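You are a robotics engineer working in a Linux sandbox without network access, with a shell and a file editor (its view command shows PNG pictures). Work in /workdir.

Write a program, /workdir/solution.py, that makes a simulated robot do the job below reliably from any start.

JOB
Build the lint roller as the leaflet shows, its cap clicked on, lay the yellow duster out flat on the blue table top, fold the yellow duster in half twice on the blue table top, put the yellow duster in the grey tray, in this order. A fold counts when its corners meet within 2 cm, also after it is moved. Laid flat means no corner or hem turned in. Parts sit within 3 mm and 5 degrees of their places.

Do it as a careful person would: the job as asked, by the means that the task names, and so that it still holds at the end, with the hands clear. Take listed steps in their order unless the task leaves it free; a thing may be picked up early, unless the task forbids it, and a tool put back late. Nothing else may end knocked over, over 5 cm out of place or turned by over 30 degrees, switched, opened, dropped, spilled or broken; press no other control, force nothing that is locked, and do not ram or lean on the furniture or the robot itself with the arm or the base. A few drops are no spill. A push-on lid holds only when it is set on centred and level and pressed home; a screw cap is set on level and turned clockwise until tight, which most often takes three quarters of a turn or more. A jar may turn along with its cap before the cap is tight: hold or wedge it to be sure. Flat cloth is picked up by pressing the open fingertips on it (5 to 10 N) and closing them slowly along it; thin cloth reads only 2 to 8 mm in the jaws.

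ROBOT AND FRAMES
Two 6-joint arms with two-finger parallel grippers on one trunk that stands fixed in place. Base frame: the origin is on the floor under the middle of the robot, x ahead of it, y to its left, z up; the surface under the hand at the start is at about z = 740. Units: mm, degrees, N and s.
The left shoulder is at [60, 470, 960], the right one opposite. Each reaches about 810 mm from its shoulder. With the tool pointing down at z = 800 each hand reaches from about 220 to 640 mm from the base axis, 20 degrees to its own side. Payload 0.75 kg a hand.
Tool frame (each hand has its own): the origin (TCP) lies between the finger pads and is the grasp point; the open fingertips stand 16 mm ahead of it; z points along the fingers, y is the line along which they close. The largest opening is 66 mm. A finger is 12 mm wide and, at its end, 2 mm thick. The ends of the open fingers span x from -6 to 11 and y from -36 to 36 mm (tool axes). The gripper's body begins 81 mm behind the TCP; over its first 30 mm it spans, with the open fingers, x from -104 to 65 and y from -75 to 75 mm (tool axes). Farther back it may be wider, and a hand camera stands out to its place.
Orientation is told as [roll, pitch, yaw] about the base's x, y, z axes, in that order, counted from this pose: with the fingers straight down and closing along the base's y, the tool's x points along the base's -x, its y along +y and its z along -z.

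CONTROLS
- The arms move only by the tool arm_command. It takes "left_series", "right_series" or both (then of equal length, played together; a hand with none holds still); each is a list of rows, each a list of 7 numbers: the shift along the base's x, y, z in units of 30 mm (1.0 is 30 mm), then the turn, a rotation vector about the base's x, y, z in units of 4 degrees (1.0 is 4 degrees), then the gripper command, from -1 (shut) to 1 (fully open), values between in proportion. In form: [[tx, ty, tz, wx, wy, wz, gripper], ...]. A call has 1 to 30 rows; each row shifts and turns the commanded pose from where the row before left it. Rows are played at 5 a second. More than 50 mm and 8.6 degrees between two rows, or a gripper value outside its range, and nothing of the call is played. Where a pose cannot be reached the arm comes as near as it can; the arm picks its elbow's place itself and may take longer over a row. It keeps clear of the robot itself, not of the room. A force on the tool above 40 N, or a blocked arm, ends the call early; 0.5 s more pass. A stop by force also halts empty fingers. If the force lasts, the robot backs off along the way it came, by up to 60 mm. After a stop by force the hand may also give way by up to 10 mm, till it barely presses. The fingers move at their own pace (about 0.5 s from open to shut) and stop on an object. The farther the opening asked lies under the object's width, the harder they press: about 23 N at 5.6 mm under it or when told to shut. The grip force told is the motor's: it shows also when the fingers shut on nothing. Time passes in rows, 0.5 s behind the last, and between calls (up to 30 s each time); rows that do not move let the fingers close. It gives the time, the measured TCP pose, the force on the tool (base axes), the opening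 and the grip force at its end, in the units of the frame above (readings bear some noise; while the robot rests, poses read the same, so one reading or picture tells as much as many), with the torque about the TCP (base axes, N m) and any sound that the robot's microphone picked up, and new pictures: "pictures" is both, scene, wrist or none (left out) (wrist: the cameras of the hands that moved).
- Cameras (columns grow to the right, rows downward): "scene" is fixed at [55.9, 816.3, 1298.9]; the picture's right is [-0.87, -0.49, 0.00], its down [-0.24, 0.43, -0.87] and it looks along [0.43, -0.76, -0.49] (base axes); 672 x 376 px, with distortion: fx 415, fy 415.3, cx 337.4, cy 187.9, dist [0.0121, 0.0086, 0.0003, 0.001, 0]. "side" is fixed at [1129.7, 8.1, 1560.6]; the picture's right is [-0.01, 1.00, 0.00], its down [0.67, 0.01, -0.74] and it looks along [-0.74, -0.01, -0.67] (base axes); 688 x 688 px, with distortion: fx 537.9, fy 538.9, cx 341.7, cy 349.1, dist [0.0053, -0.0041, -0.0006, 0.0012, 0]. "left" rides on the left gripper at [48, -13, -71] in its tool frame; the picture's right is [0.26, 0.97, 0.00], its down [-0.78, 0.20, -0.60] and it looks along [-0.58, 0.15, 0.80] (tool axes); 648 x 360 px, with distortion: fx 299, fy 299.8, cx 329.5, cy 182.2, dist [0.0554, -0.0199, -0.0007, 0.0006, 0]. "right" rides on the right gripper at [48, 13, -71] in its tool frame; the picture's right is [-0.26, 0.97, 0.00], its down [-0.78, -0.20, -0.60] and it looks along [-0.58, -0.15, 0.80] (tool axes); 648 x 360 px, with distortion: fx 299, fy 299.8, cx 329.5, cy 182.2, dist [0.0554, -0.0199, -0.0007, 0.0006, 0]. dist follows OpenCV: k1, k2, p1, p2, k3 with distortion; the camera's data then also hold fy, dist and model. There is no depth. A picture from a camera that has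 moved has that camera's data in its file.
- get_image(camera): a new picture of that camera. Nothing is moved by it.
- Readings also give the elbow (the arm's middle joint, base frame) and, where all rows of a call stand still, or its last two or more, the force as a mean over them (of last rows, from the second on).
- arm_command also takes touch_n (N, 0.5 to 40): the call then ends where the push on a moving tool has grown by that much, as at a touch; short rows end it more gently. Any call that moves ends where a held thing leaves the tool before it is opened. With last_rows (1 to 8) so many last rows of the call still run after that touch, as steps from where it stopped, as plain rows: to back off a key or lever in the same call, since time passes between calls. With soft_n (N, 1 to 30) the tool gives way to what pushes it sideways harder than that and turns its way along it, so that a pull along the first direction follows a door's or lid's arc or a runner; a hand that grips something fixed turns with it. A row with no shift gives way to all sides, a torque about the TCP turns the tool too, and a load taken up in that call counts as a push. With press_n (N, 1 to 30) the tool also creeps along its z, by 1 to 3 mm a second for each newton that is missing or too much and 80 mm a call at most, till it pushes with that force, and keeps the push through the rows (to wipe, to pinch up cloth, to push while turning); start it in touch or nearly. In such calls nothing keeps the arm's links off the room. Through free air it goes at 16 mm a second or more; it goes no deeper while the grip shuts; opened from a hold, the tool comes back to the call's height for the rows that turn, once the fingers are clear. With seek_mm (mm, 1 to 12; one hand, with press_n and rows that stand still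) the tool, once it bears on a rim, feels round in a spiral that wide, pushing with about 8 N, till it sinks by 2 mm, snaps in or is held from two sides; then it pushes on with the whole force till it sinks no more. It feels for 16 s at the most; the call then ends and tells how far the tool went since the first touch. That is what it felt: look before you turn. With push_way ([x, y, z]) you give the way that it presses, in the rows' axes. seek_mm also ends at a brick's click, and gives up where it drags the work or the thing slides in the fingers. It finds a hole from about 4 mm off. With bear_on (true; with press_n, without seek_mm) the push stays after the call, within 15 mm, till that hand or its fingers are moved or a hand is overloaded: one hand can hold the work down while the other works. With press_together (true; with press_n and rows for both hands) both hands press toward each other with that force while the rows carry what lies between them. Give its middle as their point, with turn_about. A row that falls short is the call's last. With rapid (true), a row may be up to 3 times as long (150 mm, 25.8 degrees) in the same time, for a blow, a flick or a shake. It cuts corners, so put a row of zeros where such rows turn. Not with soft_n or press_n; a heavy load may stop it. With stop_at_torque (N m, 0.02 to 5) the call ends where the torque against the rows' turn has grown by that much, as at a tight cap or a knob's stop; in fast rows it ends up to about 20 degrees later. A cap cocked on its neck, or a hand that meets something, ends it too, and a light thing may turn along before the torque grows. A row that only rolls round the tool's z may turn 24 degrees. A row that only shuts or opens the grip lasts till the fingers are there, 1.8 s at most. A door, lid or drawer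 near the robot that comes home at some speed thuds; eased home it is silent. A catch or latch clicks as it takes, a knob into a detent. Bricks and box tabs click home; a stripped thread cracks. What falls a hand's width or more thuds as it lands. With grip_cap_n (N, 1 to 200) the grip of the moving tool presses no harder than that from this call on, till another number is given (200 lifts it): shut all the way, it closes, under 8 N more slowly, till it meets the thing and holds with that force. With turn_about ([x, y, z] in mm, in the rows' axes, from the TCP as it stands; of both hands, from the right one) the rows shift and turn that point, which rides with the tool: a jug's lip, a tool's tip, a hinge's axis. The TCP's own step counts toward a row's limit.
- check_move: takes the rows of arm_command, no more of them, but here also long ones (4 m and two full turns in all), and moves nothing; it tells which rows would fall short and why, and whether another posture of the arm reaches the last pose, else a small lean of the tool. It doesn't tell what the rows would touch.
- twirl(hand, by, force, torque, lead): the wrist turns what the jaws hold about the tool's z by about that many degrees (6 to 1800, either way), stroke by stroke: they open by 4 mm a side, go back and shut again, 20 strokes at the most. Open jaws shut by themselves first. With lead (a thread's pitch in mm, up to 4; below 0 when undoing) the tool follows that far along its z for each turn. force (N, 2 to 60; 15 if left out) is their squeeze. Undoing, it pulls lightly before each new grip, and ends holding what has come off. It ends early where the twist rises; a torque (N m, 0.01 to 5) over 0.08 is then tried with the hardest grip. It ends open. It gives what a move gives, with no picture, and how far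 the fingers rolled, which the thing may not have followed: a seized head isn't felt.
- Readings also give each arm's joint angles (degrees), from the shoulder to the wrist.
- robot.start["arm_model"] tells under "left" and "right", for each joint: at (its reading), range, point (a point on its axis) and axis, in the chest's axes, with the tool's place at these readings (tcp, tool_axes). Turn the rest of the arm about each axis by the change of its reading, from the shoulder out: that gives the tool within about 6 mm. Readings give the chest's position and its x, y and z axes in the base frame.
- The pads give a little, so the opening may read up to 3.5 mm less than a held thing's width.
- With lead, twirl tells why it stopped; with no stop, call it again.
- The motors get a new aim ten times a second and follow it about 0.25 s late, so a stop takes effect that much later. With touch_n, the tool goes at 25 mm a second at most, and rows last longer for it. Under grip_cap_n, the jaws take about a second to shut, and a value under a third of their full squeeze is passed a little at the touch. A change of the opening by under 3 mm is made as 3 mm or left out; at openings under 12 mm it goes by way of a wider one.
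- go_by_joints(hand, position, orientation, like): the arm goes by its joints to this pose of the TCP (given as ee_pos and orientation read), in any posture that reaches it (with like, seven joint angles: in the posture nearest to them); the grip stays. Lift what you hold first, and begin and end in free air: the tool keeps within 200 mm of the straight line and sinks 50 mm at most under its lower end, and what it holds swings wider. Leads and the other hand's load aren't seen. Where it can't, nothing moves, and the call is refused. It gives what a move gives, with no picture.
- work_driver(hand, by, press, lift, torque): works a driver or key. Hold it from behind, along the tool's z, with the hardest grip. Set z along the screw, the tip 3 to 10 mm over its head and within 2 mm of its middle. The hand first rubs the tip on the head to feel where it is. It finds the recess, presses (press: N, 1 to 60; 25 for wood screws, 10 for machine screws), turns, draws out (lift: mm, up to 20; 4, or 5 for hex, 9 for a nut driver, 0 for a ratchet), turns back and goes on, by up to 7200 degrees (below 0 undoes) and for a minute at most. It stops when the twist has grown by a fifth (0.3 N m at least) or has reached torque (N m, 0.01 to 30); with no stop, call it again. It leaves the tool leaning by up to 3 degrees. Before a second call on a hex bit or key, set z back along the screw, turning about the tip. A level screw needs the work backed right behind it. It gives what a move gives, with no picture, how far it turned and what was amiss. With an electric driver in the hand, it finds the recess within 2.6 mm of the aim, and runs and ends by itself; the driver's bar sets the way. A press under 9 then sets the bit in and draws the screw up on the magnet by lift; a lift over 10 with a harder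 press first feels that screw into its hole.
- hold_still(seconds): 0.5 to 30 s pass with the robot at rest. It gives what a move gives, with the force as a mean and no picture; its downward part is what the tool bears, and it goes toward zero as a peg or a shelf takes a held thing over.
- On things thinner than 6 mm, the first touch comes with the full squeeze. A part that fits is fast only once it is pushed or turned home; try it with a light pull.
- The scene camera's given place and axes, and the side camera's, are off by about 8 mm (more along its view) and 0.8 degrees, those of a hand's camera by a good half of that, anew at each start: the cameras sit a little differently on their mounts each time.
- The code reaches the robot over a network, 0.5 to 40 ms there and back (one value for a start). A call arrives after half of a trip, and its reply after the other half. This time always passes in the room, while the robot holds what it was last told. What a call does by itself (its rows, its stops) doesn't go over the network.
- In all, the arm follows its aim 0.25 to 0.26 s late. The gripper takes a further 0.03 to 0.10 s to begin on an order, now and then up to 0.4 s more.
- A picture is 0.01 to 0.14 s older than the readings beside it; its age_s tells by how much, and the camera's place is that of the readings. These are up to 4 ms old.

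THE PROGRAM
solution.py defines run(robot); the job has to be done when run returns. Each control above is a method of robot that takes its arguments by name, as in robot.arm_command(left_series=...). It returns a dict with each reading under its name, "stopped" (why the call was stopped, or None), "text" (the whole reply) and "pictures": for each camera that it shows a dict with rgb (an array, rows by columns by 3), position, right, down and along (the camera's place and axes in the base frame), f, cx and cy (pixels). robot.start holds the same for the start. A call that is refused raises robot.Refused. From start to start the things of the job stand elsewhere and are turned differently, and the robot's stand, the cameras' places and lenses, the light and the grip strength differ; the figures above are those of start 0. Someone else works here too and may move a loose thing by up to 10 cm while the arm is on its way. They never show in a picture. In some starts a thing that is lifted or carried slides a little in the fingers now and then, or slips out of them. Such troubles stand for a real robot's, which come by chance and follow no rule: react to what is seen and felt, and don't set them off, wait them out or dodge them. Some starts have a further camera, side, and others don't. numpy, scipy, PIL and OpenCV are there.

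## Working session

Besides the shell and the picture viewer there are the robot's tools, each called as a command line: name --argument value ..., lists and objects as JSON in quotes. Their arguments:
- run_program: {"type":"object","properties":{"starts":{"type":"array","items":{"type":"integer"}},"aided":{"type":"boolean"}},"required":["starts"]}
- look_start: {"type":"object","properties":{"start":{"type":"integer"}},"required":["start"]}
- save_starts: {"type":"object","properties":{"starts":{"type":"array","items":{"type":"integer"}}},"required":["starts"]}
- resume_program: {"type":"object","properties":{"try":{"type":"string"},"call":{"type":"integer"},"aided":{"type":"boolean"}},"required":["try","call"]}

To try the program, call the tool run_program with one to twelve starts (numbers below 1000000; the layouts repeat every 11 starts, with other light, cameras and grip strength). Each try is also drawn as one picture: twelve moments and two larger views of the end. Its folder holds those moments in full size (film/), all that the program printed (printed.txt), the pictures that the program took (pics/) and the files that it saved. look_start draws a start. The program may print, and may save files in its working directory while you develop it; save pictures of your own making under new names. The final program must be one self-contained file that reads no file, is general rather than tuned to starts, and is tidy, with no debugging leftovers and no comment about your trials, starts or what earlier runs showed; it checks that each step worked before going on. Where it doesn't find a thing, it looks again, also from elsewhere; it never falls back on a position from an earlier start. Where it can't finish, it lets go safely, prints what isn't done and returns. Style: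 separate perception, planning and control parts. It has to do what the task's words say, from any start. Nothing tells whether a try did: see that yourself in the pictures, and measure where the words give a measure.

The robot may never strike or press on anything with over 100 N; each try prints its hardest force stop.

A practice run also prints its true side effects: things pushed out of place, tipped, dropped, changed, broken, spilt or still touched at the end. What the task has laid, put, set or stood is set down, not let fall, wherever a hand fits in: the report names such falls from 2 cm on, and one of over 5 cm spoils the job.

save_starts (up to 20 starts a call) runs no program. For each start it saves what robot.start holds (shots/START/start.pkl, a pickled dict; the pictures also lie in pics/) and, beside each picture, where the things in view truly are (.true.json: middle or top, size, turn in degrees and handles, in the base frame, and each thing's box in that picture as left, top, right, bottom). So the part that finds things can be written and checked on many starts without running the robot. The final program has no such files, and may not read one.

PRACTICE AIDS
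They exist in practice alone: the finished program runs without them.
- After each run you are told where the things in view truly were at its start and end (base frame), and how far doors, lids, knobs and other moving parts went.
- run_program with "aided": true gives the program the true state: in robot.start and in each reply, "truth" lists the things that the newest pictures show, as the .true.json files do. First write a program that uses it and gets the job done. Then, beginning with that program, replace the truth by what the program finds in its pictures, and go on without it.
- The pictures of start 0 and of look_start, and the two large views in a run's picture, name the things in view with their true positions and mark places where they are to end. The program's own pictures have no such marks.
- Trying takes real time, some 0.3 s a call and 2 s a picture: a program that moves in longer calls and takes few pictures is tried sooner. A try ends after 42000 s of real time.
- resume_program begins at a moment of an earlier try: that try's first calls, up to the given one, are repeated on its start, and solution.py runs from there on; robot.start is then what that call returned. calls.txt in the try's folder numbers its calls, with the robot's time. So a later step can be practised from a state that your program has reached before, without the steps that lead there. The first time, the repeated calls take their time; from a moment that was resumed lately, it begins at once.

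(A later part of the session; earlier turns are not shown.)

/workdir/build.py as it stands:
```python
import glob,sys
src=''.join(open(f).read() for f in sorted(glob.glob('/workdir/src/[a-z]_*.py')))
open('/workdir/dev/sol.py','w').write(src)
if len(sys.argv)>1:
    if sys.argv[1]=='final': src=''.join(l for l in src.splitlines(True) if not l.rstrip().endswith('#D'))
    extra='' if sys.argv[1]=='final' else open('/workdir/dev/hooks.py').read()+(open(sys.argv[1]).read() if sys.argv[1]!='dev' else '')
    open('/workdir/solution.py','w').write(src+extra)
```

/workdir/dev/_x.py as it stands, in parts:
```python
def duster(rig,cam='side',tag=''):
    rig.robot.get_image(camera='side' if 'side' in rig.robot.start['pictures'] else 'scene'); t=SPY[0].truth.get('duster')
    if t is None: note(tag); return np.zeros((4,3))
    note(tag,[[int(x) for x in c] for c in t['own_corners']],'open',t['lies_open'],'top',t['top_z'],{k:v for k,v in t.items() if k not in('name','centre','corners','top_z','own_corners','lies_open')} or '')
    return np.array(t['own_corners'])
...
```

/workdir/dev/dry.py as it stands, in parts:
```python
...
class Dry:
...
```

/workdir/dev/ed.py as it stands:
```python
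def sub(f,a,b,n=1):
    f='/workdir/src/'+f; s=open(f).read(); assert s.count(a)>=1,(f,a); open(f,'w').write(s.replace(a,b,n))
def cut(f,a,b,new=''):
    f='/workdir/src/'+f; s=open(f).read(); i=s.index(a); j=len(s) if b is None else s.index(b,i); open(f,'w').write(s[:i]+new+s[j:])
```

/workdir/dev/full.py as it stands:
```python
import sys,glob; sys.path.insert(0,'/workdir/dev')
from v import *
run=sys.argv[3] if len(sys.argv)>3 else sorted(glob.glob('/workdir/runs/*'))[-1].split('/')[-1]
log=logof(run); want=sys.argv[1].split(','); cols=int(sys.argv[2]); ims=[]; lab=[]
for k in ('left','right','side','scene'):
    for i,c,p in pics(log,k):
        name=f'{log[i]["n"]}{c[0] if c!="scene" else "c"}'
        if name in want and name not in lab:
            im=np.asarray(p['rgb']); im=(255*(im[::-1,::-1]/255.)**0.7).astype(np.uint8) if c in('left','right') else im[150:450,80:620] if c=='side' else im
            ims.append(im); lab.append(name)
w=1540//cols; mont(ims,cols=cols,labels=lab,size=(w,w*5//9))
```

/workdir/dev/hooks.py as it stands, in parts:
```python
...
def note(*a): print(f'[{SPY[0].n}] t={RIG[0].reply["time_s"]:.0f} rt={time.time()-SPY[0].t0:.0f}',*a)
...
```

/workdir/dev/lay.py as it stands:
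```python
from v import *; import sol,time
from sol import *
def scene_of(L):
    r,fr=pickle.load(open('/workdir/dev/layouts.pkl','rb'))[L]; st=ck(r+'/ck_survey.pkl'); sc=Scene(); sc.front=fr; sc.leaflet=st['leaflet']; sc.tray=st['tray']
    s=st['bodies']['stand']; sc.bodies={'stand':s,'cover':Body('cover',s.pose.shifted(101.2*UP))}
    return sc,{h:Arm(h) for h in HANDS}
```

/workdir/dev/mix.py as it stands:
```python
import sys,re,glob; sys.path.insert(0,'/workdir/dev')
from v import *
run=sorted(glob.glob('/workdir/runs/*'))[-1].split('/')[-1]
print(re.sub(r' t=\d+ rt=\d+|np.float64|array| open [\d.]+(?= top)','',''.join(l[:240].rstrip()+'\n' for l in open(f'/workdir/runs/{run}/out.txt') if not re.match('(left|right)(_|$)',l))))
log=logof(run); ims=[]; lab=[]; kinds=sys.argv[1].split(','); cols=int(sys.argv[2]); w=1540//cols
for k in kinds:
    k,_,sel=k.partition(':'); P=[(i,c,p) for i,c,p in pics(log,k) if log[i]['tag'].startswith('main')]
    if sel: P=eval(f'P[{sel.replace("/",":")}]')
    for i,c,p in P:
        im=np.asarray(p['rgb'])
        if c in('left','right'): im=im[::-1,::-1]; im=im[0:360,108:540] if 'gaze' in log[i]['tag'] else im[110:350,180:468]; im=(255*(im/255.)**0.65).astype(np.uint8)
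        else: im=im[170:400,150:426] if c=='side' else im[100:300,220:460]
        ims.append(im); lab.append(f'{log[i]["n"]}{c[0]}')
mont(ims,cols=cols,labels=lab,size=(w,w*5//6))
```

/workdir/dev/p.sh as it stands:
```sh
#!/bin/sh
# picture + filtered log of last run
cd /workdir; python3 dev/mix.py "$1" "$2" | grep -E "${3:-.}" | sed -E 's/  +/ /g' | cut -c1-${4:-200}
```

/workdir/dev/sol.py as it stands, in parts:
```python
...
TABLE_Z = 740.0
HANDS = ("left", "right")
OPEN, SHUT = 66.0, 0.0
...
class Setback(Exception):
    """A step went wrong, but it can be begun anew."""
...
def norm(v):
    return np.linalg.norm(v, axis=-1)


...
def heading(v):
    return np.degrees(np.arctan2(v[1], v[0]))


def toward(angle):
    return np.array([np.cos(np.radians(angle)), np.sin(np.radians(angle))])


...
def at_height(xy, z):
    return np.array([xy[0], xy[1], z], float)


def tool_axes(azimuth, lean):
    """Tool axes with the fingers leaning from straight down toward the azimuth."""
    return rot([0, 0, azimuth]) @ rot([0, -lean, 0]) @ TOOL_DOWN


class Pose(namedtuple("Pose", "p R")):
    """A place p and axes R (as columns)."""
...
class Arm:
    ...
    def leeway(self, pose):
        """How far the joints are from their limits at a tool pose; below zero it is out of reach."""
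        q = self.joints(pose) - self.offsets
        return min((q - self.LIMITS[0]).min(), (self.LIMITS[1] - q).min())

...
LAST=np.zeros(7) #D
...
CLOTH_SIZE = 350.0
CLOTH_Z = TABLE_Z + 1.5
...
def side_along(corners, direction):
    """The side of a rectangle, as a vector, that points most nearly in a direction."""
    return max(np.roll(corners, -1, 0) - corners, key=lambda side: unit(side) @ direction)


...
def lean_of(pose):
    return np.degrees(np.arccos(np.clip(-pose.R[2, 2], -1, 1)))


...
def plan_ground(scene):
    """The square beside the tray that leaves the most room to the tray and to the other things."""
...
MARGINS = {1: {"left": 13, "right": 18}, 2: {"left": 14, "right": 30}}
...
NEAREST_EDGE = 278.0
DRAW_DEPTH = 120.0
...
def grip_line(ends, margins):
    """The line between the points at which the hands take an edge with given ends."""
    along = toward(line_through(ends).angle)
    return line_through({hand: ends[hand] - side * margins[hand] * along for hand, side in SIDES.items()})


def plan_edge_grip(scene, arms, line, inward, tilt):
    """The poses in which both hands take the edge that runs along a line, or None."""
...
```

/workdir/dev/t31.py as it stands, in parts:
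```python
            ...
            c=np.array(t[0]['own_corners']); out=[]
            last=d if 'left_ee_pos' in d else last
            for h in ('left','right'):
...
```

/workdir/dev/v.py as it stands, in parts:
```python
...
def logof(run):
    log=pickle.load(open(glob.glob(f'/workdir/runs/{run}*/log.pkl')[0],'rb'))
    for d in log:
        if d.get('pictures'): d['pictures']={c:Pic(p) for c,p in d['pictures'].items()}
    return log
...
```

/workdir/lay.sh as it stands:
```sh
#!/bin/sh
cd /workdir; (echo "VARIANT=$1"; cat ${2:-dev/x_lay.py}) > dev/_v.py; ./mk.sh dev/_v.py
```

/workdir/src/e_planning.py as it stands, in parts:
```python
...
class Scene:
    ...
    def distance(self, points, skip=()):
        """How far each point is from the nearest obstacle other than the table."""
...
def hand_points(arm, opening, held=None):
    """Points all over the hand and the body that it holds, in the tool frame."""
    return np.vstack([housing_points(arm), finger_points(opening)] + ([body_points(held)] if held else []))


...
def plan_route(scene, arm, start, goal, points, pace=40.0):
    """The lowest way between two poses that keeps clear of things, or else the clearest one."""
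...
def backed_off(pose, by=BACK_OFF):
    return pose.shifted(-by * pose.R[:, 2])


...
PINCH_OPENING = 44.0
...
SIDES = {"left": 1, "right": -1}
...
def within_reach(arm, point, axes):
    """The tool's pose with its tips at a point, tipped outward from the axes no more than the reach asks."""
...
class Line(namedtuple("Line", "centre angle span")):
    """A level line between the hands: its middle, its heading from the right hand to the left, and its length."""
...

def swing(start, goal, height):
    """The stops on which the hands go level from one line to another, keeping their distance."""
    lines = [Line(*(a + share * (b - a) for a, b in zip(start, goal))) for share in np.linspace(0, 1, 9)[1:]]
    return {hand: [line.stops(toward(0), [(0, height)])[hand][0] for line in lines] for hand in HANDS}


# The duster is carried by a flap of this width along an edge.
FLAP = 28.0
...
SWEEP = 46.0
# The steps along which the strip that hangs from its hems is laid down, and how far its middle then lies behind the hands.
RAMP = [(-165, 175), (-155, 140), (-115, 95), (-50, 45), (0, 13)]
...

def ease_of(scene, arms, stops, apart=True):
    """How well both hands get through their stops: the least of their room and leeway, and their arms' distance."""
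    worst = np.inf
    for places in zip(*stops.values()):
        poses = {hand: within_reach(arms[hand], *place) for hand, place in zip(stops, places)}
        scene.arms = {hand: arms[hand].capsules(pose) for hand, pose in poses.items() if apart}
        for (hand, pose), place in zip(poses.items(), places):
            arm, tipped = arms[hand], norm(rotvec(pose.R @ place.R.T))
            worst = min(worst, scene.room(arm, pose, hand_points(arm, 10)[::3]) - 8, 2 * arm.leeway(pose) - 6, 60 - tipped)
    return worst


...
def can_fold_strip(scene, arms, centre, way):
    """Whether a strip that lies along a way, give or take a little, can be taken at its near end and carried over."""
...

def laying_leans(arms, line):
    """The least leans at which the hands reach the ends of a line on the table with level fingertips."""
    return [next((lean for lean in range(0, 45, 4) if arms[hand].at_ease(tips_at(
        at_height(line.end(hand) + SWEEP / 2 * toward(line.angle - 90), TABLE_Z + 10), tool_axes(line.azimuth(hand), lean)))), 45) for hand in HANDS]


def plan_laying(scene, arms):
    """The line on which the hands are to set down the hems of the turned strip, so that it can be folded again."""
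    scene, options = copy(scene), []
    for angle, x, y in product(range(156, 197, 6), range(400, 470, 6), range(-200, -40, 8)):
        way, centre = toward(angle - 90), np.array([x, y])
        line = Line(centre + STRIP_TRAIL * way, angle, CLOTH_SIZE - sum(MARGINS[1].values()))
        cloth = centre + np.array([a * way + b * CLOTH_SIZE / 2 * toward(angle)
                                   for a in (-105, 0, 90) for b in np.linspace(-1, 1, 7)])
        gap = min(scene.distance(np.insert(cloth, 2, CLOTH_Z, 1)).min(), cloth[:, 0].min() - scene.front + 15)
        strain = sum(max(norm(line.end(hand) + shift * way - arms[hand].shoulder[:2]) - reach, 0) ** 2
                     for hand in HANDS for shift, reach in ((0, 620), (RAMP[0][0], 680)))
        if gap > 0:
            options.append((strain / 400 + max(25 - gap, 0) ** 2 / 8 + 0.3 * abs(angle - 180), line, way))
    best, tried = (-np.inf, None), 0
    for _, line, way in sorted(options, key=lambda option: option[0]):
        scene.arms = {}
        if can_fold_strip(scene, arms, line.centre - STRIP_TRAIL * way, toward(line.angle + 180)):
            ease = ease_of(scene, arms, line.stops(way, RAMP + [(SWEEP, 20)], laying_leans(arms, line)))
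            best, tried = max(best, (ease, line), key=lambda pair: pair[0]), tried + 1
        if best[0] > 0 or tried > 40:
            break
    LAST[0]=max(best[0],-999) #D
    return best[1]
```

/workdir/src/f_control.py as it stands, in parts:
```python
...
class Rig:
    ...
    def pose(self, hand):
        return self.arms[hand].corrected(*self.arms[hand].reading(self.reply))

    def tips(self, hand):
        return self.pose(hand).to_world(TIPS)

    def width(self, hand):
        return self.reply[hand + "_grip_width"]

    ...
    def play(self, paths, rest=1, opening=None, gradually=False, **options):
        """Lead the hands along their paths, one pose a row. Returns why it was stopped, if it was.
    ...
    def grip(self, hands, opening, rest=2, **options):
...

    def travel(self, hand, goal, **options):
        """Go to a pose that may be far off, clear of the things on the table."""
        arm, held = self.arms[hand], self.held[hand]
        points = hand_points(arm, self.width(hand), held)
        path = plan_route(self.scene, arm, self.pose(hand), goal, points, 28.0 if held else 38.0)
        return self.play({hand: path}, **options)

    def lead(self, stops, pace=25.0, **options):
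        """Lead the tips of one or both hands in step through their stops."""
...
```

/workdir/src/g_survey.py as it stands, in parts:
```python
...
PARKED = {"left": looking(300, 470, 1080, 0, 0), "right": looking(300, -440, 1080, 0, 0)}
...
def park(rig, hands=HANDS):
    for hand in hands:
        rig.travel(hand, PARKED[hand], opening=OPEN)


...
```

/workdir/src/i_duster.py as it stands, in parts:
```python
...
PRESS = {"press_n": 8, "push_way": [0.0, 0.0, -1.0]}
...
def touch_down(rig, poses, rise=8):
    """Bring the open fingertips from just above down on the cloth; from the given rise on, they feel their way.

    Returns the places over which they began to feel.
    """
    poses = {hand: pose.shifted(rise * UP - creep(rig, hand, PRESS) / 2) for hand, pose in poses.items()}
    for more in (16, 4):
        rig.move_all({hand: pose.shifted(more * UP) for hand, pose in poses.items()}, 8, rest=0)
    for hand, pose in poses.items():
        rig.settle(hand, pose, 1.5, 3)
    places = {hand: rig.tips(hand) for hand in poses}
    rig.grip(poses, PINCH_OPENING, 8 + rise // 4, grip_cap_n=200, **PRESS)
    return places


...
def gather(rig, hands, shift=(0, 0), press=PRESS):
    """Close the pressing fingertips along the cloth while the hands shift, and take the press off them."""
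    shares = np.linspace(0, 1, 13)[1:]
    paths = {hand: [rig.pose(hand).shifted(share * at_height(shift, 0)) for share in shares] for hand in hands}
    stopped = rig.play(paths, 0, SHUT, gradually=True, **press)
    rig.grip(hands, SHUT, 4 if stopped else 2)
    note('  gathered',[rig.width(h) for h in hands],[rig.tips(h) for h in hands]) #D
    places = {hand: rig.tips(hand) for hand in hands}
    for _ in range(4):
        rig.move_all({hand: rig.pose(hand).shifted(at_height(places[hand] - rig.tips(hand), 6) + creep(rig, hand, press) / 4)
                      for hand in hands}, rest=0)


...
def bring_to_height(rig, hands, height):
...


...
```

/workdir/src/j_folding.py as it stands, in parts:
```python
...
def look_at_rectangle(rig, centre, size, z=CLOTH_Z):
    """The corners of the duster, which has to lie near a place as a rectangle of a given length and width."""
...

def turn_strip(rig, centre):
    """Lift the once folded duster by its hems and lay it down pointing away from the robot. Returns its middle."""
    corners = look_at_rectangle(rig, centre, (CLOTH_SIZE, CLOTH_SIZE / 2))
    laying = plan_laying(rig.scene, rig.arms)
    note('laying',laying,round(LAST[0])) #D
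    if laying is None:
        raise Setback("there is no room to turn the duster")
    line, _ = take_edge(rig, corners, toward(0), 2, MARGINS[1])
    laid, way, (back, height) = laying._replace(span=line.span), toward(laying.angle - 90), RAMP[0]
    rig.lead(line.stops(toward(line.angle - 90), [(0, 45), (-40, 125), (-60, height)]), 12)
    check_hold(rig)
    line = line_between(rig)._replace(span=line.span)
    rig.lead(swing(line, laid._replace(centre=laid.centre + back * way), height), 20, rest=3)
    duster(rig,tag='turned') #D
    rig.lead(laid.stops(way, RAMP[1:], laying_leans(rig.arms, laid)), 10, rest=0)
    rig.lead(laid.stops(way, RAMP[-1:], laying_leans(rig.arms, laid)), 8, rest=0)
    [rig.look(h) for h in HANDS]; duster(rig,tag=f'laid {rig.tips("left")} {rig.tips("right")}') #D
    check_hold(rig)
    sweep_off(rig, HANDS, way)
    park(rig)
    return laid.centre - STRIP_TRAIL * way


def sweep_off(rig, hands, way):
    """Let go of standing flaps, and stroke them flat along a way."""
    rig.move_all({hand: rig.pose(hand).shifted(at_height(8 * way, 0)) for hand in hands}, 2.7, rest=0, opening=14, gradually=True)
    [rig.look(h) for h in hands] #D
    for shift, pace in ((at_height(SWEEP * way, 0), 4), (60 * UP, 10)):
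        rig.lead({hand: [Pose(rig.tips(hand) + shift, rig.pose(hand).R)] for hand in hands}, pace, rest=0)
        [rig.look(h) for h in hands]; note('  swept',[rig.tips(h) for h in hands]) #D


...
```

View /workdir/view/m.png

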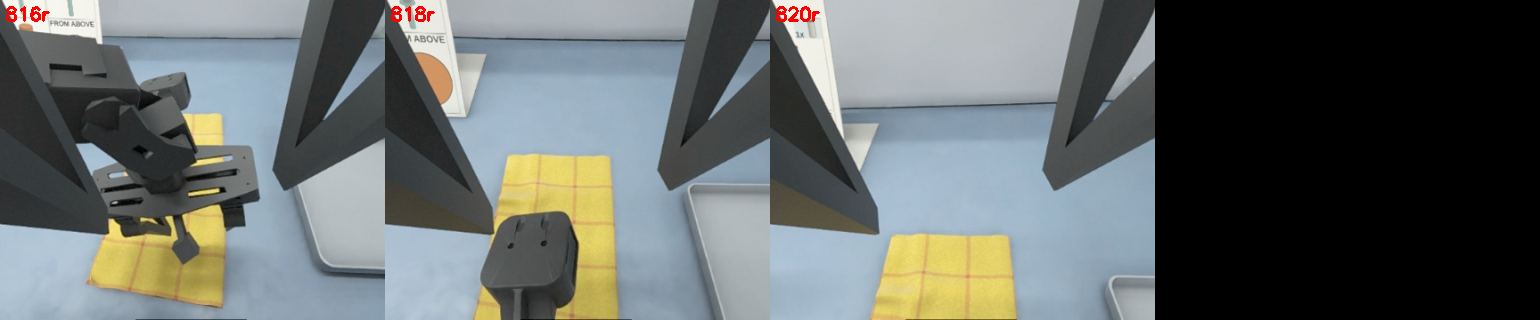

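```bash
cd /workdir; grep -n "def park" -A22 src/g_survey.py src/h_roller.py | cut -d: -f2- | cut -c1-170 | sed 's/^src[^ ]*-[0-9]*-//'; grep -n "def plan_route" -A32 src/e_planning.py;  python3 dev/full.py 806s,808s,810s,814s 4
```

```text
33:def park(rig, hands=HANDS):

        rig.travel(hand, PARKED[hand], opening=OPEN)



    """Find the tray where it stands now."""
    views = []

        views += tour(rig, "right", poses)
        tray = find_tray(views)

,0]))) #D
            rig.scene.tray = tray
            return
    raise Failure("can't find the tray")



    """Calibrate the arms and their cameras, and find everything on the table."""
    scene = rig.scene
    tray_views = tour(rig, "right", TRAY_VIEWS)
    views = tour(rig, "left", PART_VIEWS["left"])
123:def plan_route(scene, arm, start, goal, points, pace=40.0):
124-    """The lowest way between two poses that keeps clear of things, or else the clearest one."""
125-    wanted = min(30, *(scene.room(arm, pose, points) - 3 for pose in (start, goal)))
126-    best = -np.inf, None
127-    for z in (0, 860, 920, 980, 1030, 1080, 1130):
128-        first, last = raised(arm, start, z), raised(arm, goal, z)
129-        middle = by_joints(arm, first, last, pace)
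130-        path = (straight(start, first, pace) if first is not start else []) + middle
131-        path += straight(last, goal, pace) if last is not goal else []
132-        checked = [start] + path
133-        checked += [between(a, b, 0.5) for a, b in zip(checked, path)]
134-        room = min(scene.room(arm, pose, points) for pose in checked)
135-        room = min(room - wanted, *(scene.room(arm, pose, points) - 25 for pose in middle[2:-2]), np.inf)
136-        if room >= 0:
137-            return path
138-        best = max(best, (room, path), key=lambda pair: pair[0])
139-    return best[1]
140-
141-
142-# How a part is held: the tool's point that its axis runs through, that point's height on the
143-# part, the part's width there, the most that the fingers may press, and the leans to choose from.
144-Hold = namedtuple("Hold", "point height width squeeze leans")
145-HOLDS = {
146-    "ring": Hold((4, 0, 11), 7.5, 32.0, 200, (36, 42, 48)),
147-    "drum": Hold((2, 0, 4), 36.0, 35.5, 200, (30, 36, 44, 24)),
148-    "roll": Hold((2, 0, 4), 36.0, 47.0, 6, (33, 38, 45)),
149-    "cap": Hold((4, 0, 11), 12.0, 21.0, 200, (28, 36, 44, 20)),
150-    "cover": Hold((2, 0, 6), 40.0, 54.4, 12, (38, 44, 50)),
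151-}
152-# The heights on the stand at which a part's foot clears everything, meets its guide and is seated,
153-# what guides it, and the tilt at which a sleeve is hooked over that guide.
154-Seat = namedtuple("Seat", "clear entry home guide tilt")
155-SEATS = {Traceback (most recent call last):
  File "/workdir/dev/full.py", line 11, in <module>
    w=1540//cols; mont(ims,cols=cols,labels=lab,size=(w,w*5//9))
                  ~~~~^^^^^^^^^^^^^^^^^^^^^^^^^^^^^^^^^^^^^^^^^^
  File "/workdir/dev/v.py", line 21, in mont
    m=np.vstack([np.hstack(ims[i:i+cols]) for i in range(0,len(ims),cols)])
    return _nx.concatenate(arrs, 0, dtype=dtype, casting=casting)
           ~~~~~~~~~~~~~~~^^^^^^^^^^^^^^^^^^^^^^^^^^^^^^^^^^^^^^^
ValueError: need at least one array to concatenate
```

View /workdir/view/m.png

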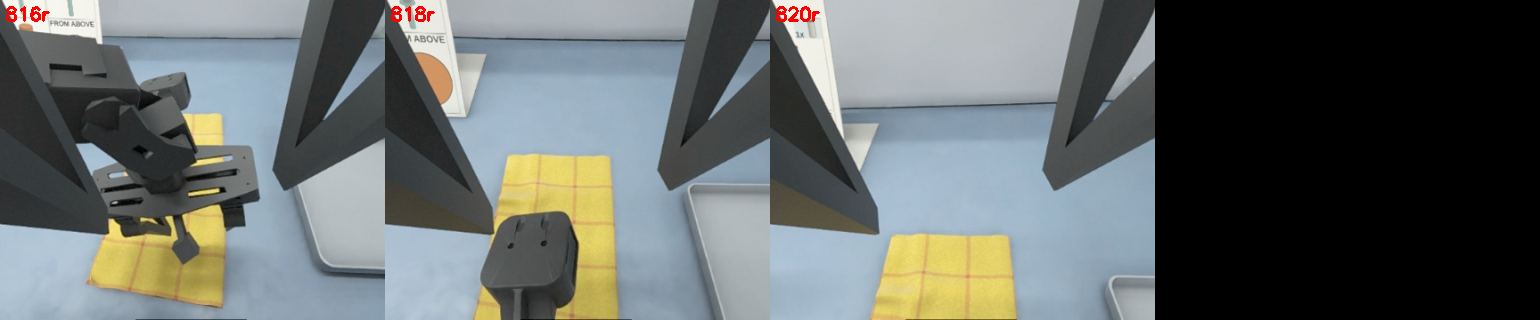

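```bash
cd /workdir; tail -22 runs/081_start58/calls.txt | cut -c1-200; ls runs/081_start58/pics | grep -v json | tr '\n' ' '; python3 - <<'EOF'
import sys; sys.path.insert(0,'dev')
from v import *
log=logof('081')
for d in log[-16:]: print(d['n'],d['tag'],np.round(d['left_ee_pos']),np.round(d['left_joint angles']),list(d.get('pictures',{})),d.get('text','')[:150].replace('\n','|') if d['n'] in (811,812,813) else '')
EOF
grep -n "^PARKED" -A3 src/*.py
```

```text
800 1198.3 s arm_command
801 1199.1 s arm_command
802 1199.8 s arm_command
803 1200.6 s arm_command
804 1203.1 s arm_command
805 1206.3 s arm_command
806 1206.3 s get_image
807 1210.1 s arm_command
808 1210.1 s get_image
809 1213.4 s arm_command
810 1213.5 s get_image
811 1215.4 s arm_command
812 1217.7 s arm_command
813 1222.2 s arm_command
814 1222.2 s get_image
815 1226.1 s arm_command
816 1226.9 s arm_command
817 1229.9 s arm_command
818 1230.7 s arm_command
819 1231.8 s arm_command
820 1232.6 s arm_command
821 1232.8 s get_image
847_side.png 849_right.png 851_right.png 853_right.png 854_scene.png 867_scene.png 869_scene.png 871_scene.png 875_scene.png 877_right.png 879_right.png 881_right.png 882_scene.png src/g_survey.py:11:PARKED = {"left": looking(300, 470, 1080, 0, 0), "right": looking(300, -440, 1080, 0, 0)}
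src/g_survey.py-12-PART_VIEWS = {
src/g_survey.py-13-    "left": [looking(330, 240, 1080, 0, 0), looking(370, 170, 1050, -10, -19), looking(320, 100, 1040, -50, -8),
src/g_survey.py-14-             looking(370, 120, 1050, 55, -5), looking(370, 290, 1070, 0, -24), looking(380, 400, 1060, -25, -20),Traceback (most recent call last):
  File "<stdin>", line 4, in <module>
KeyError: 'left_ee_pos'
```

```bash
cd /workdir; python3 - <<'EOF'
import sys; sys.path.insert(0,'dev')
from v import *
log=logof('081')
for d in log[-13:-6]:
    if 'left_ee_pos' in d: print(d['n'],d['tag'],np.round(d['left_ee_pos']),np.round(d['left_joint angles']),np.round(d['right_ee_pos']),d.get('stopped'))
    else: print(d['n'],list(d))
EOF
sed -n 1,200p runs/081_start58/printed.txt | tail -5 | cut -c1-300; sed -n 96,122p src/e_planning.py
```

```text
809 main/lead/play [ 296. -131.  758.] [69. 64.  0. 44. -2. 53. 72.] [528.   2. 763.] None
810 ['stopped', 'taken', 'truth', 'pictures', 'call', 'n', 'kw', 'tag', 'arms']
811 main/move_all/play [ 285. -103.  789.] [69. 55.  0. 56. -2. 53. 72.] [495. -15. 787.] None
812 main/park/travel/play [ 287. -105.  828.] [69. 52.  0. 53. -2. 59. 72.] [495. -15. 787.] None
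813 main/park/travel/play [ 287. -106.  830.] [69. 52.  0. 53. -2. 59. 72.] [ 314. -428. 1103.] None
814 ['stopped', 'taken', 'truth', 'pictures', 'call', 'n', 'kw', 'tag', 'arms']
815 main/look_at_rectangle/look_over/gaze/travel/play [ 287. -107.  831.] [69. 52.  0. 53. -2. 59. 72.] [ 194.  -96. 1043.] None


def straight(start, goal, pace=38.0, turn=6.2):
    """The poses along the straight way to a goal, one for each row."""
    step = start.step_to(goal)
    count = int(np.ceil(max(norm(step[:3]) / pace, norm(step[3:]) / turn, 1e-3)))
    return [between(start, goal, share) for share in np.arange(1, count + 1) / count]


def by_joints(arm, start, goal, pace=40.0):
    """The poses along an even turn of all joints to a goal, one for each row."""
    first, last = arm.joints(start), arm.joints(goal)
    fine = [arm.pose(q) for q in np.linspace(first, last, 9)]
    steps = np.array([a.step_to(b) for a, b in zip(fine, fine[1:])])
    count = int(np.ceil(8 * max(norm(steps[:, :3]).max() / pace, norm(steps[:, 3:]).max() / 6.2, 1e-3)))
    return [arm.pose(q) for q in np.linspace(first, last, count + 1)[1:]]


def raised(arm, pose, z):
    """A pose straight above the given one, at the height z or as near to it as the arm gets."""
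    for height in np.arange(z, pose.p[2], -15.0):
        higher = Pose(at_height(pose.p, height), pose.R)
        if arm.leeway(higher) > 0:
            return higher
    return pose
```

```bash
cd /workdir; python3 - <<'EOF'
import sys; sys.path.insert(0,'dev')
from v import *
log=logof('081')
d=[d for d in log if d['n']==812][0]; print(list(d)); print(d.get('text','')[:700]); print(np.round(np.array(d['kw']['left_series'])[:12,:6]*[30,30,30,4,4,4]),len(d['kw']['left_series']))
EOF
sed -n '/^class Arm/,$p' src/a_geometry.py | sed -n '1,140p' | grep -vE '^\s*$' | grep -nE -A14 "def (leeway|at_ease|capsules)"; sed -n '/def room/,/^$/p;/^TRUNK/,/^$/p' src/c_scene.py; sed -n 1,45p src/c_scene.py
```

```text
['stopped', 'time_s', 'left_ee_pos', 'left_orientation', 'left_force', 'left_ft_torque', 'left_grip_width', 'left_finger_force', 'left_joint angles', 'left_elbow', 'left hand out of reach, approached as far as the arm can', 'right_ee_pos', 'right_orientation', 'right_force', 'right_ft_torque', 'right_grip_width', 'right_finger_force', 'right_joint angles', 'right_elbow', "left joints allow a turn about the tool's z of", 'chest position', 'chest axes', 'truth', 'pictures', 'call', 'n', 'kw', 'tag', 'arms']

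[[ 2. -4. 39. -1. -0.  0.]
 [ 0.  0. 33.  0. -0.  0.]
 [ 0.  0. 33.  0. -0.  0.]
 [ 0.  0. 33.  0. -0.  0.]
 [-0.  0. 24.  1.  0.  0.]
 [ 0.  0. 33. -0.  0.  0.]
 [26. 25. 16.  1. -0.  0.]
 [24. 25. 12.  1. -0.  0.]
 [22. 27. 11.  1. -0.  0.]
 [20. 28. 11.  1. -0.  0.]
 [17. 29. 10.  1. -0.  0.]
 [14. 30.  9.  1.  0.  0.]] 29
42:    def leeway(self, pose):
43-        """How far the joints are from their limits at a tool pose; below zero it is out of reach."""
44-        q = self.joints(pose) - self.offsets
45-        return min((q - self.LIMITS[0]).min(), (self.LIMITS[1] - q).min())
46:    def at_ease(self, pose):
47-        """Whether a tool pose is far enough within reach for the arm's sag to do no harm."""
48-        return norm(pose.p - self.HAND * pose.R[:, 2] - self.shoulder) < 582 and self.joints(pose)[4] < 115
49:    def capsules(self, pose):
50-        """The arm at a tool pose as segments with radii."""
51-        elbow, wrist, _ = self.links(self.joints(pose))
52-        hand = [((0, 0, -200), (0, 0, -100), 45), ((0, -65, -90), (0, 65, -90), 32),
53-                ((-95, 0, -117), (-20, 0, -117), 32), ((20, 0, -86), (52, 0, -86), 22), ((0, 0, -80), (4, 0, 0), 25)]
54-        return [(elbow, wrist, 45)] + [(*pose.to_world([a, b]), radius) for a, b, radius in hand]
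55-    def reading(self, reply):
56-        """The joint angles and the tool's pose as the motors tell them."""
57-        q = np.delete(np.array(reply[self.hand + "_joint angles"], float), 2)
58-        turn = Rotation.from_euler("xyz", reply[self.hand + "_orientation"], degrees=True)
59-        return q, Pose(np.array(reply[self.hand + "_ee_pos"], float), turn.as_matrix() @ TOOL_DOWN)
60-    def corrected(self, q, told, play=0.0):
61-        """Where the tool truly is when the motors tell q and the pose told."""
62-        return self.pose(q + self.offsets + play) @ self.pose(q).inverse() @ told
63-    def outward(self, point):


# ======================================================================================
# Perception: the things on the table
# ======================================================================================

PARTS_AREA = (180, -250), (700, 560)
LEAFLET_SIZE = (195, 420, 265)
LEAFLET_LEAN = 36
TRAY_SIZE, TRAY_RIM, TRAY_FLOOR = 250, 770.0, 744.0


def find_parts(views, name, low, high, spread=(4, 4, 3, 1.5, 1.5, 1)):
    """The (view, fit) pairs that agree on where a standing thing is."""
    sightings = [(view, fit) for view in views for fit in find_standing(view, name, low, high, spread)
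                 if fit.quality > 0.45]
    group = agreeing(sightings, 4.5 * spread[0])
    return group if any(fit.quality > 0.6 for _, fit in group) else []


def others_than(bodies, *names):
    return [body for name, body in bodies.items() if name not in names]


def sight(bodies, view, name):
    """A standing part as the view shows it at or near its known place, or None."""
    known = bodies[name]
    near = find_standing(view, name, known.pose.p[:2] - 60, known.pose.p[:2] + 60, (3, 3, 2, 1, 1, 1))
    guesses = [Body(name, known.pose.shifted([x, y, 0])) for x, y in product((0, -5, 5), repeat=2)]
    fits = [fit_body(view, body, (2, 2, 2, 0.7, 0.7, 1), 8, others_than(bodies, name))
            for body in guesses + [fit.body for fit in near if fit.quality > 0.4]]
    best = max(fits, key=lambda fit: fit.quality * (len(fit.match.points) >= 25))
    note('sight',name,round(best.quality,2),len(best.match.points),best.body.pose.p-known.pose.p) #D
    if best.quality < 0.55 or len(best.match.points) < 25:
        return None
    return Body(name, Pose(best.body.pose.p, np.eye(3)))


def still_there(bodies, view, name):
    fit = fit_body(view, bodies[name], (2, 2, 1.5, 0.5, 0.5, 1), 4, others_than(bodies, name))
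    return fit.quality > 0.6 and len(fit.match.points) >= 25


def fit_held(view, body, spread, others=(), search=True):
    """Fit a part in the fingers, which close along its y axis; it may have slid or turned between them."""
```

```bash
cd /workdir; python3 - <<'EOF'
import sys; sys.path.insert(0,'dev')
from v import *
log=logof('081')
d=[d for d in log if d['n']==812][0]; print(d['left hand out of reach, approached as far as the arm can'],d['left_elbow'],d['left_orientation'])
import glob,collections
for r in sorted(glob.glob('runs/036_*'))+sorted(glob.glob('runs/07*'))+['runs/080_start58']:
    try: L=logof(r.split('/')[1])
    except Exception: continue
    for d in L:
        for k in d:
            if 'out of reach' in k:
                h=k.split()[0]; print(r[5:],d['n'],d['tag'][-50:],h,np.round(d[h+'_ee_pos']),np.round(d[h+'_joint angles']),str(d[k])[:70])
EOF
sed -n 1,62p src/e_planning.py | grep -vE '^\s*$|^#'
```

```text
row 2 (row 2: the arm would meet the other arm; short by 28.0 mm and 0.0 degrees) [158.1, 215.2, 1098.1] [-15.1, -6.3, 3.8]
036_start52 106 arrive/travel/play left [ 486.   98. 1023.] [ 51.  52.   0.  19. -31. 106.  79.] row 9 (row 9: the arm is stretched; short by 10.0 mm and 0.0 degrees)
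036_start53 677 take_hem/take_tip/pinch/touch_down/grip/play right [ 257. -254.  755.] [ 56.  25.   0. 125. -17.  44. -19.] row 3 (row 3: the arm would meet the robot's body; short by 0.0 mm and
036_start54 956 lay_free_hem/park/travel/play left [483.  71. 960.] [ 44.  59.   0.  13.  -2. 106.  19.] row 3 (row 3: the arm is stretched; short by 5.0 mm and 0.0 degrees)
036_start56 489 lay_free_hem/park/travel/play left [529. 132. 955.] [ 36.  56.   0.  20.  -0. 103.  12.] row 3 (row 3: the arm is stretched; short by 4.0 mm and 0.0 degrees)
036_start63 108 arrive/travel/play left [ 489.   97. 1021.] [ 51.  55.   0.  13. -31. 108.  78.] row 9 (row 9: the arm is stretched; short by 18.0 mm and 0.0 degrees)
070_start58 830 main/turn_strip/sweep_off/move_all/play right [572. -49. 808.] [ 44.  68.   0.  27. -16.  67.  54.] row 10 (row 10: joint 2 at its end (1 is at the shoulder); short by 5.
070_start58 833 main/turn_strip/sweep_off/move_all/play right [575. -42. 883.] [ 44.  68.   0.  12. -15.  78.  51.] row 6 (row 6: joint 2 at its end (1 is at the shoulder); short by 10.0
077_start58 786 main/fold/lay_on/park/travel/play left [522. 117. 926.] [ 38.  60.   0.  18.  -1. 103. -50.] row 3 (row 3: the arm is stretched; short by 4.0 mm and 0.0 degrees)
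def box_points(*spans, pitch=9.0):
    """Points on the faces of a box."""
    axes = [np.linspace(a, b, int(np.ceil((b - a) / pitch)) + 1) for a, b in spans]
    points = np.stack(np.meshgrid(*axes), -1).reshape(-1, 3)
    return points[np.any((points == points.min(0)) | (points == points.max(0)), 1)]
GRIPPER_POINTS = np.vstack([box_points(*spans) for spans in GRIPPER_BOXES])
def finger_points(opening):
    rings = [np.stack([block, (block + block[[2, 3, 0, 1, 6, 7, 4, 5]]) / 2]) for block in finger_blocks(opening)]
    return np.vstack([np.linspace(ring[:, :4], ring[:, 4:], 6).reshape(-1, 3) for ring in rings])
def housing_points(arm):
    """The gripper without its fingers, in the tool frame."""
    return np.vstack([GRIPPER_POINTS, box_points((43, 66), (-11, 11), (-95, -73)) + [0, 13 * arm.side, 0]])
def body_points(body):
    return body.pose.to_world([at_height(radius * toward(angle), z)
                               for radius, bottom, top, _ in SHAPES[body.name].prisms
                               for z in np.linspace(bottom, top, int((top - bottom) / 10) + 2)
                               for angle in range(0, 360, 20)])
def distance_to(body, points):
    local = body.pose.to_local(points)
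    from_axis, distances = norm(local[:, :2]), []
    for radius, bottom, top, _ in SHAPES[body.name].prisms:
        gaps = np.column_stack([from_axis - radius, np.maximum(bottom - local[:, 2], local[:, 2] - top)])
        distances.append(norm(np.maximum(gaps, 0)) + np.minimum(gaps.max(1), 0))
    return np.min(distances, 0)
class Scene:
    """What is known to stand on the table, and where the arms are."""
    def __init__(self):
        self.bodies = {}
        self.leaflet = self.tray = self.front = None
        self.arms = {}
    def blocks(self):
        """The corners of convex blocks round the standing parts and the leaflet."""
        blocks = [body_points(body) for body in self.bodies.values()]
        if self.leaflet is not None:
            depth, width, height = LEAFLET_SIZE
            blocks.append(self.leaflet.to_world(np.vstack([
                np.linspace([x, -width / 2, z], [x, width / 2, z], 12) for x, z in ((0, 0), (depth, 0), (depth, height))])))
        return blocks
    def distance(self, points, skip=()):
        """How far each point is from the nearest obstacle other than the table."""
        x, _, z = points.T
```

```bash
cd /workdir; cp -r src src_bak_081; cat > /tmp/e.py <<'EOF'
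import sys; sys.path.insert(0,'dev')
from ed import *
E='e_planning.py'; J='j_folding.py'; I='i_duster.py'; F='f_control.py'; G='g_survey.py'
sub(E,"        if arm.leeway(higher) > 0:","        if arm.leeway(higher) > min(6, arm.leeway(pose)):")
cut(E,"def swing(start","# The duster is carried by a flap","")
cut(E,"# The steps along which the strip that hangs","\n\ndef ease_of","")
cut(E,"def laying_leans(","\n\n# ====" if False else "    LAST[0]=max(best[0],-999) #D\n    return best[1]",'''def pinwheel(start, goal, grips):
    """The stops on which two fingertips turn the strip from one line to another, each at a corner that leads."""
    lines = [Line(*(a + share * (b - a) for a, b in zip(start, goal))) for share in np.linspace(0, 1, 10)]
    return {hand: [Pose(at_height(line.centre + side * (grips[0] * toward(line.angle) + grips[1] * toward(line.angle + 90)),
                                  TABLE_Z + 3), tool_axes(line.angle - 180, 0)) for line in lines]
            for hand, side in SIDES.items()}


def plan_turn(scene, arms, strip):
    """Where to turn the strip so that it can be folded again, and the hands' stops on the way there; or None."""
    scene, options = copy(scene), []
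    for angle, x, y in product(range(168, 193, 6), range(390, 470, 10), range(-115, -10, 10)):
        goal = Line(np.array([x, y]), angle, CLOTH_SIZE)
        cloth = goal.centre + np.array([CLOTH_SIZE / 2 * (a * toward(angle) + b * toward(angle + 90))
                                        for a in (-1, 0, 1) for b in np.linspace(-0.5, 0.5, 7)])
        gap = min(scene.distance(np.insert(cloth, 2, CLOTH_Z, 1)).min(), cloth[:, 0].min() - scene.front + 30)
        options.append((max(20 - gap, 0) ** 2 + norm(goal.centre - [415, -55]) + 2 * abs(angle - 180), goal))
    best = -np.inf, None
    for _, goal in sorted(options, key=lambda option: option[0])[:20]:
        if can_fold_strip(scene, arms, goal.centre, toward(goal.angle + 180)):
            for grips in ((115, 65), (100, 60)):
                stops = pinwheel(strip, goal, grips)
                best = max(best, (ease_of(scene, arms, stops), (goal.centre, stops)), key=lambda pair: pair[0])
                LAST[0]=max(best[0],-999) #D
                if best[0] > 0:
                    return best[1]
''')
sub(E,"    LAST[0]=max(best[0],-999) #D\n    return best[1]","    return best[1]")
cut(J,"def turn_strip(","def sweep_off(",'''def turn_strip(rig, centre):
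    """Slide the once folded duster round on the table until it points away from the robot. Returns its middle."""
    corners = look_at_rectangle(rig, centre, (CLOTH_SIZE, CLOTH_SIZE / 2))
    plan = plan_turn(rig.scene, rig.arms, Line(corners.mean(0), heading(side_along(corners, toward(90))), CLOTH_SIZE))
    if plan is None:
        raise Setback("there is no room to turn the duster")
    centre, stops = plan
    note('turn to',centre,round(LAST[0])) #D
    poses = {hand: within_reach(rig.arms[hand], *stops[hand][0]) for hand in HANDS}
    for hand in HANDS:
        rig.travel(hand, backed_off(poses[hand], 42), opening=SHUT)
    touch_down(rig, poses)
    rig.lead({hand: stops[hand][1:] for hand in HANDS}, 6, rest=0, **PRESS)
    duster(rig,tag='turned') #D
    unload(rig, HANDS, PRESS)
    bring_to_height(rig, HANDS, 45)
    park(rig, HANDS[::-1])
    return centre


''')
sub(I,"    rig.grip(poses, PINCH_OPENING, 8 + rise // 4, grip_cap_n=200, **PRESS)","    rig.grip(poses, None, 8 + rise // 4, grip_cap_n=200, **PRESS)")
sub(I,'"""Bring the open fingertips from','"""Bring the fingertips from')
sub(I,'''    places = {hand: rig.tips(hand) for hand in hands}
    for _ in range(4):''','''    unload(rig, hands, press)


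def unload(rig, hands, press):
    """Raise pressing fingertips just off the table, without letting them slide as the arms relax."""
    places = {hand: rig.tips(hand) for hand in hands}
    for _ in range(4):''')
sub(F,'''        """Go to a pose that may be far off, clear of the things on the table."""
        arm, held = self.arms[hand], self.held[hand]
        points = hand_points(arm, self.width(hand), held)
        path = plan_route(self.scene, arm, self.pose(hand), goal, points, 28.0 if held else 38.0)
        return self.play({hand: path}, **options)''','''        """Go to a pose that may be far off, clear of the things on the table. Returns why it was stopped, if it was."""
        arm, held = self.arms[hand], self.held[hand]
        points = hand_points(arm, self.width(hand), held)
        for _ in range(3):
            path = plan_route(self.scene, arm, self.pose(hand), goal, points, 28.0 if held else 38.0)
            stopped = self.play({hand: path}, **options)
            if stopped or norm(self.pose(hand).p - goal.p) < 35:
                break
            note('travel short',hand,self.pose(hand).p,goal.p) #D
        return stopped''')
sub(G,'''    for hand in hands:
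        rig.travel(hand, PARKED[hand], opening=OPEN)''','''    """Take the hands out of the way; one that the other arm has held up goes on afterward."""
    for hand in 2 * list(hands):
        if norm(rig.pose(hand).p - PARKED[hand].p) > 45 or rig.openings[hand] != OPEN:
            rig.travel(hand, PARKED[hand], opening=OPEN)''')
EOF
python3 /tmp/e.py; grep -n "def park" -A8 src/g_survey.py; grep -n "^SHUT\|^OPEN" src/*.py; tail -8 src/e_planning.py; cat dev/dry3.py | head -40
```

```text
33:def park(rig, hands=HANDS):
34-    """Take the hands out of the way; one that the other arm has held up goes on afterward."""
35-    for hand in 2 * list(hands):
36-        if norm(rig.pose(hand).p - PARKED[hand].p) > 45 or rig.openings[hand] != OPEN:
37-            rig.travel(hand, PARKED[hand], opening=OPEN)
38-
39-
40-def locate_tray(rig):
41-    """Find the tray where it stands now."""
src/a_geometry.py:22:OPEN, SHUT = 66.0, 0.0
        if can_fold_strip(scene, arms, goal.centre, toward(goal.angle + 180)):
            for grips in ((115, 65), (100, 60)):
                stops = pinwheel(strip, goal, grips)
                best = max(best, (ease_of(scene, arms, stops), (goal.centre, stops)), key=lambda pair: pair[0])
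                LAST[0]=max(best[0],-999) #D
                if best[0] > 0:
                    return best[1]
    return best[1]
from dry import *
import sys
sol.note=lambda *a:None
for L in map(int,sys.argv[1:]):
    d=Dry(L); g=plan_ground(d.scene); t0=time.time(); sc=d.scene
    sq=box_points((g.near,g.near+350),(g.middle-175,g.middle+175),(CLOTH_Z,CLOTH_Z))
    print('L',L,'front',sc.front,'ground',round(g.near),round(g.middle),'traygap',round(g.middle-175-sc.tray.p[1]-125),'others',round(sc.distance(sq,['tray']).min()))
    for name,x,inward,layers in (('near',g.near,toward(0),1),('near-8',g.near-8,toward(0),1),('hem',452,toward(180),2)):
        ends={h:np.array([x,g.middle+175*s]) for h,s in SIDES.items()}; P=plan_edge_grip(sc,d.arms,ends,MARGINS[1],inward,layers)
        print('  ',name,P and [round(lean_of(p)) for Q in P for p in Q.values()],end='')
    line=Line(np.array([0.,g.middle]),90,320); print('  carry ease',round(ease_of(copy(sc),d.arms,line.stops(toward(0),[(185,135),(295,150),(415,20),(455,20)]))))
    laid=plan_laying(sc,d.arms); print('   laying',laid and (laid.centre.round(),laid.angle,laying_leans(d.arms,laid)),round(LAST[0]),'%.1fs'%(time.time()-t0))
    if laid:
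        way=toward(laid.angle-90); print('   tilts',[[round(lean_of(within_reach(d.arms[h],*s))) for s in ss] for h,ss in laid.stops(way,RAMP,laying_leans(d.arms,laid)).items()],'swing ease',round(ease_of(copy(sc),d.arms,swing(Line(np.array([380.,g.middle]),90,320),laid._replace(centre=laid.centre+RAMP[0][0]*way),175))))
```

```bash
cd /workdir; cat > dev/dry3.py <<'EOF'
from dry import *
import sys
sol.note=lambda *a:None
for L in map(int,sys.argv[1:]):
    d=Dry(L); g=plan_ground(d.scene); t0=time.time(); sc=d.scene
    print('L',L,'front',sc.front,'ground',round(g.near),round(g.middle),end=' ')
    for x in (g.near+DRAW_DEPTH,268,NEAREST_EDGE):
        ends={h:np.array([x,g.middle+175*s]) for h,s in SIDES.items()}; P=plan_edge_grip(sc,d.arms,grip_line(ends,MARGINS[1]),toward(0),1.5)
        print(P and [round(lean_of(p)) for p in P.values()],end='')
    line=Line(np.array([0.,g.middle]),90,320); print(' carry',round(ease_of(copy(sc),d.arms,line.stops(toward(0),[(185,110),(295,122),(400,100),(455,10),(510,10)]))),end=' ')
    for x in (392,410):
        P=plan_turn(sc,d.arms,Line(np.array([x,g.middle+5]),90,350))
        print('| turn',P and (P[0].tolist(),[round(lean_of(within_reach(d.arms[h],*P[1][h][-1]))) for h in HANDS],round(heading(P[1]['left'][-1].R[:,1])-90)),round(LAST[0]),end=' ')
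    print('%.1fs'%(time.time()-t0))
EOF
python3 build.py; cd dev; python3 dry3.py 0 1 2 3 4 5 6 7 8 9 10; cd ..; ./lay.sh "dict(steps='u2t',ck='080_start58/ck_fold1',centre=(400,-42))" dev/x_n1.py
```

```text
L 0 front 194.0 ground 226 -48 [2, 2][2, 2][2, 2] carry 5 | turn ([400, -65], [17, 16], 0) -1 | turn ([400, -65], [17, 16], 0) -1 4.0s
L 1 front 240.0 ground 260 0 [2, 2][2, 2][2, 2] carry 7 | turn ([410, -65], [18, 18], 0) -2 | turn ([410, -65], [18, 18], 0) -2 3.9s
L 2 front 244.0 ground 264 -58 [2, 2][2, 2][2, 2] carry 2 | turn ([410, -65], [18, 18], 0) -2 | turn ([410, -65], [18, 18], 0) -2 3.9s
L 3 front 190.0 ground 226 -56 [2, 2][2, 2][2, 2] carry 2 | turn ([400, -65], [17, 16], 0) -1 | turn ([400, -65], [17, 16], 0) -1 4.3s
L 4 front 198.0 ground 226 0 [2, 2][2, 2][2, 2] carry 7 | turn ([400, -65], [17, 16], 0) -1 | turn ([400, -65], [17, 16], 0) -1 4.2s
L 5 front 174.0 ground 226 -28 [2, 2][2, 2][2, 2] carry 7 | turn ([400, -65], [17, 16], 0) -1 | turn ([400, -65], [17, 16], 0) -1 4.1s
L 6 front 178.0 ground 226 -52 [2, 2][2, 2][2, 2] carry -5 | turn ([400, -65], [17, 16], 0) -1 | turn ([400, -65], [17, 16], 0) -1 4.2s
L 7 front 196.0 ground 226 -152 [2, 2][2, 2][2, 2] carry -6 | turn ([390, -65], [16, 15], 0) -1 | turn ([390, -65], [16, 15], 0) -1 3.0s
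L 8 front 194.0 ground 226 -100 [2, 2][2, 2][2, 2] carry 2 | turn ([400, -65], [17, 16], 0) -1 | turn ([400, -65], [17, 16], 0) -1 4.3s
L 9 front 198.0 ground 226 -104 [2, 2][2, 2][2, 2] carry 1 | turn ([400, -65], [17, 16], 0) -1 | turn ([400, -65], [17, 16], 0) -1 3.8s
L 10 front 200.0 ground 226 -60 [2, 2][2, 2][2, 2] carry 2 | turn ([400, -65], [17, 16], 0) -1 | turn ([400, -65], [17, 16], 0) -1 4.3s
built
```

resume_program --try "080_start58" --call 786 --aided true

```text
start 58: the program ran to its end; ended at 1282 s after 67 calls; force stops 0; side effects: lr duster is still touched; picture: runs/082_start58/film.png
truly, at the start (base frame, mm): roller drum middle [322.0, 168.0, 784.0], turned -48.0 degrees; bearing ring middle [306.0, 338.0, 746.0], turned -147.0 degrees; fresh lint roll middle [402.0, 222.0, 790.0], turned 15.0 degrees; roller cover middle [610.0, 371.0, 802.0], turned -35.0 degrees; roller end cap middle [212.0, 192.0, 749.0], turned 137.0 degrees; yellow duster middle [517.0, -117.0, 762.0], its own corners [[605.0, -31.0, 768.0], [506.0, -91.0, 741.0], [398.0, -151.0, 741.0], [585.0, -128.0, 768.0]], 20% lying open; blue table top top [560.0, -45.0, 740.0], turned -90.0 degrees; tray top [390.0, -390.0, 744.0], turned -90.0 degrees; lint roller handle middle [490.0, 225.0, 849.0], turned -90.0 degrees
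truly, at the end (base frame, mm): roller cover middle [488.0, 224.0, 903.0], turned 15.0 degrees; yellow duster middle [457.0, -59.0, 744.0], its own corners [[290.0, 30.0, 742.0], [640.0, 4.0, 742.0], [640.0, 5.0, 744.0], [297.0, 19.0, 751.0]], 48% lying open; blue table top top [560.0, -45.0, 740.0], turned -90.0 degrees; tray top [390.0, -390.0, 744.0], turned -90.0 degrees; lint roller handle middle [489.0, 225.0, 849.0], turned -90.0 degrees; grey tray middle [390.0, -390.0, 755.0], turned -90.0 degrees
```

```bash
cd /workdir; dev/p.sh side:1/ 7 '=|shut|land|far c|turn|RECT|SETB|Error|stop|short|INTRAY|scoop|^.{6}in |GAPS'
```

```text
[792] RECT (350.0, 175.0) sides [172.8 355.9 175. 360.6] faults [17.7 3.3] [[499, 133, 742], [480, -216, 742], [480, -217, 744], [491, 130, 751]] top 751.0
[792] GAPS [ 1. 9. 346. 347. 350. 351.]
[792] turn to [400 -55] -2
[805] turned [[243, 46, 742], [593, 10, 742], [593, 11, 744], [246, 38, 751]] top 751.0
[812] checkpoint turned
[813] =TURNED [[242, 46, 742], [592, 13, 741], [592, 13, 743], [245, 38, 751]] top 751.0
[813] GAPS [ 0. 9. 348. 348. 352. 352.] rel [[-176, 18, -2], [174, -14, -3], [174, -14, -1], [-173, 10, 7]]
[820] RECT (350.0, 175.0) sides [359. 173.4 355. 175.7] faults [3.5 3.1] [[242, 46, 742], [592, 13, 741], [592, 13, 743], [245, 38, 751]] top 751.0
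[820] GAPS [ 0. 9. 348. 348. 352. 352.]
[852] SETBACK the duster has slipped out of the fingers
```

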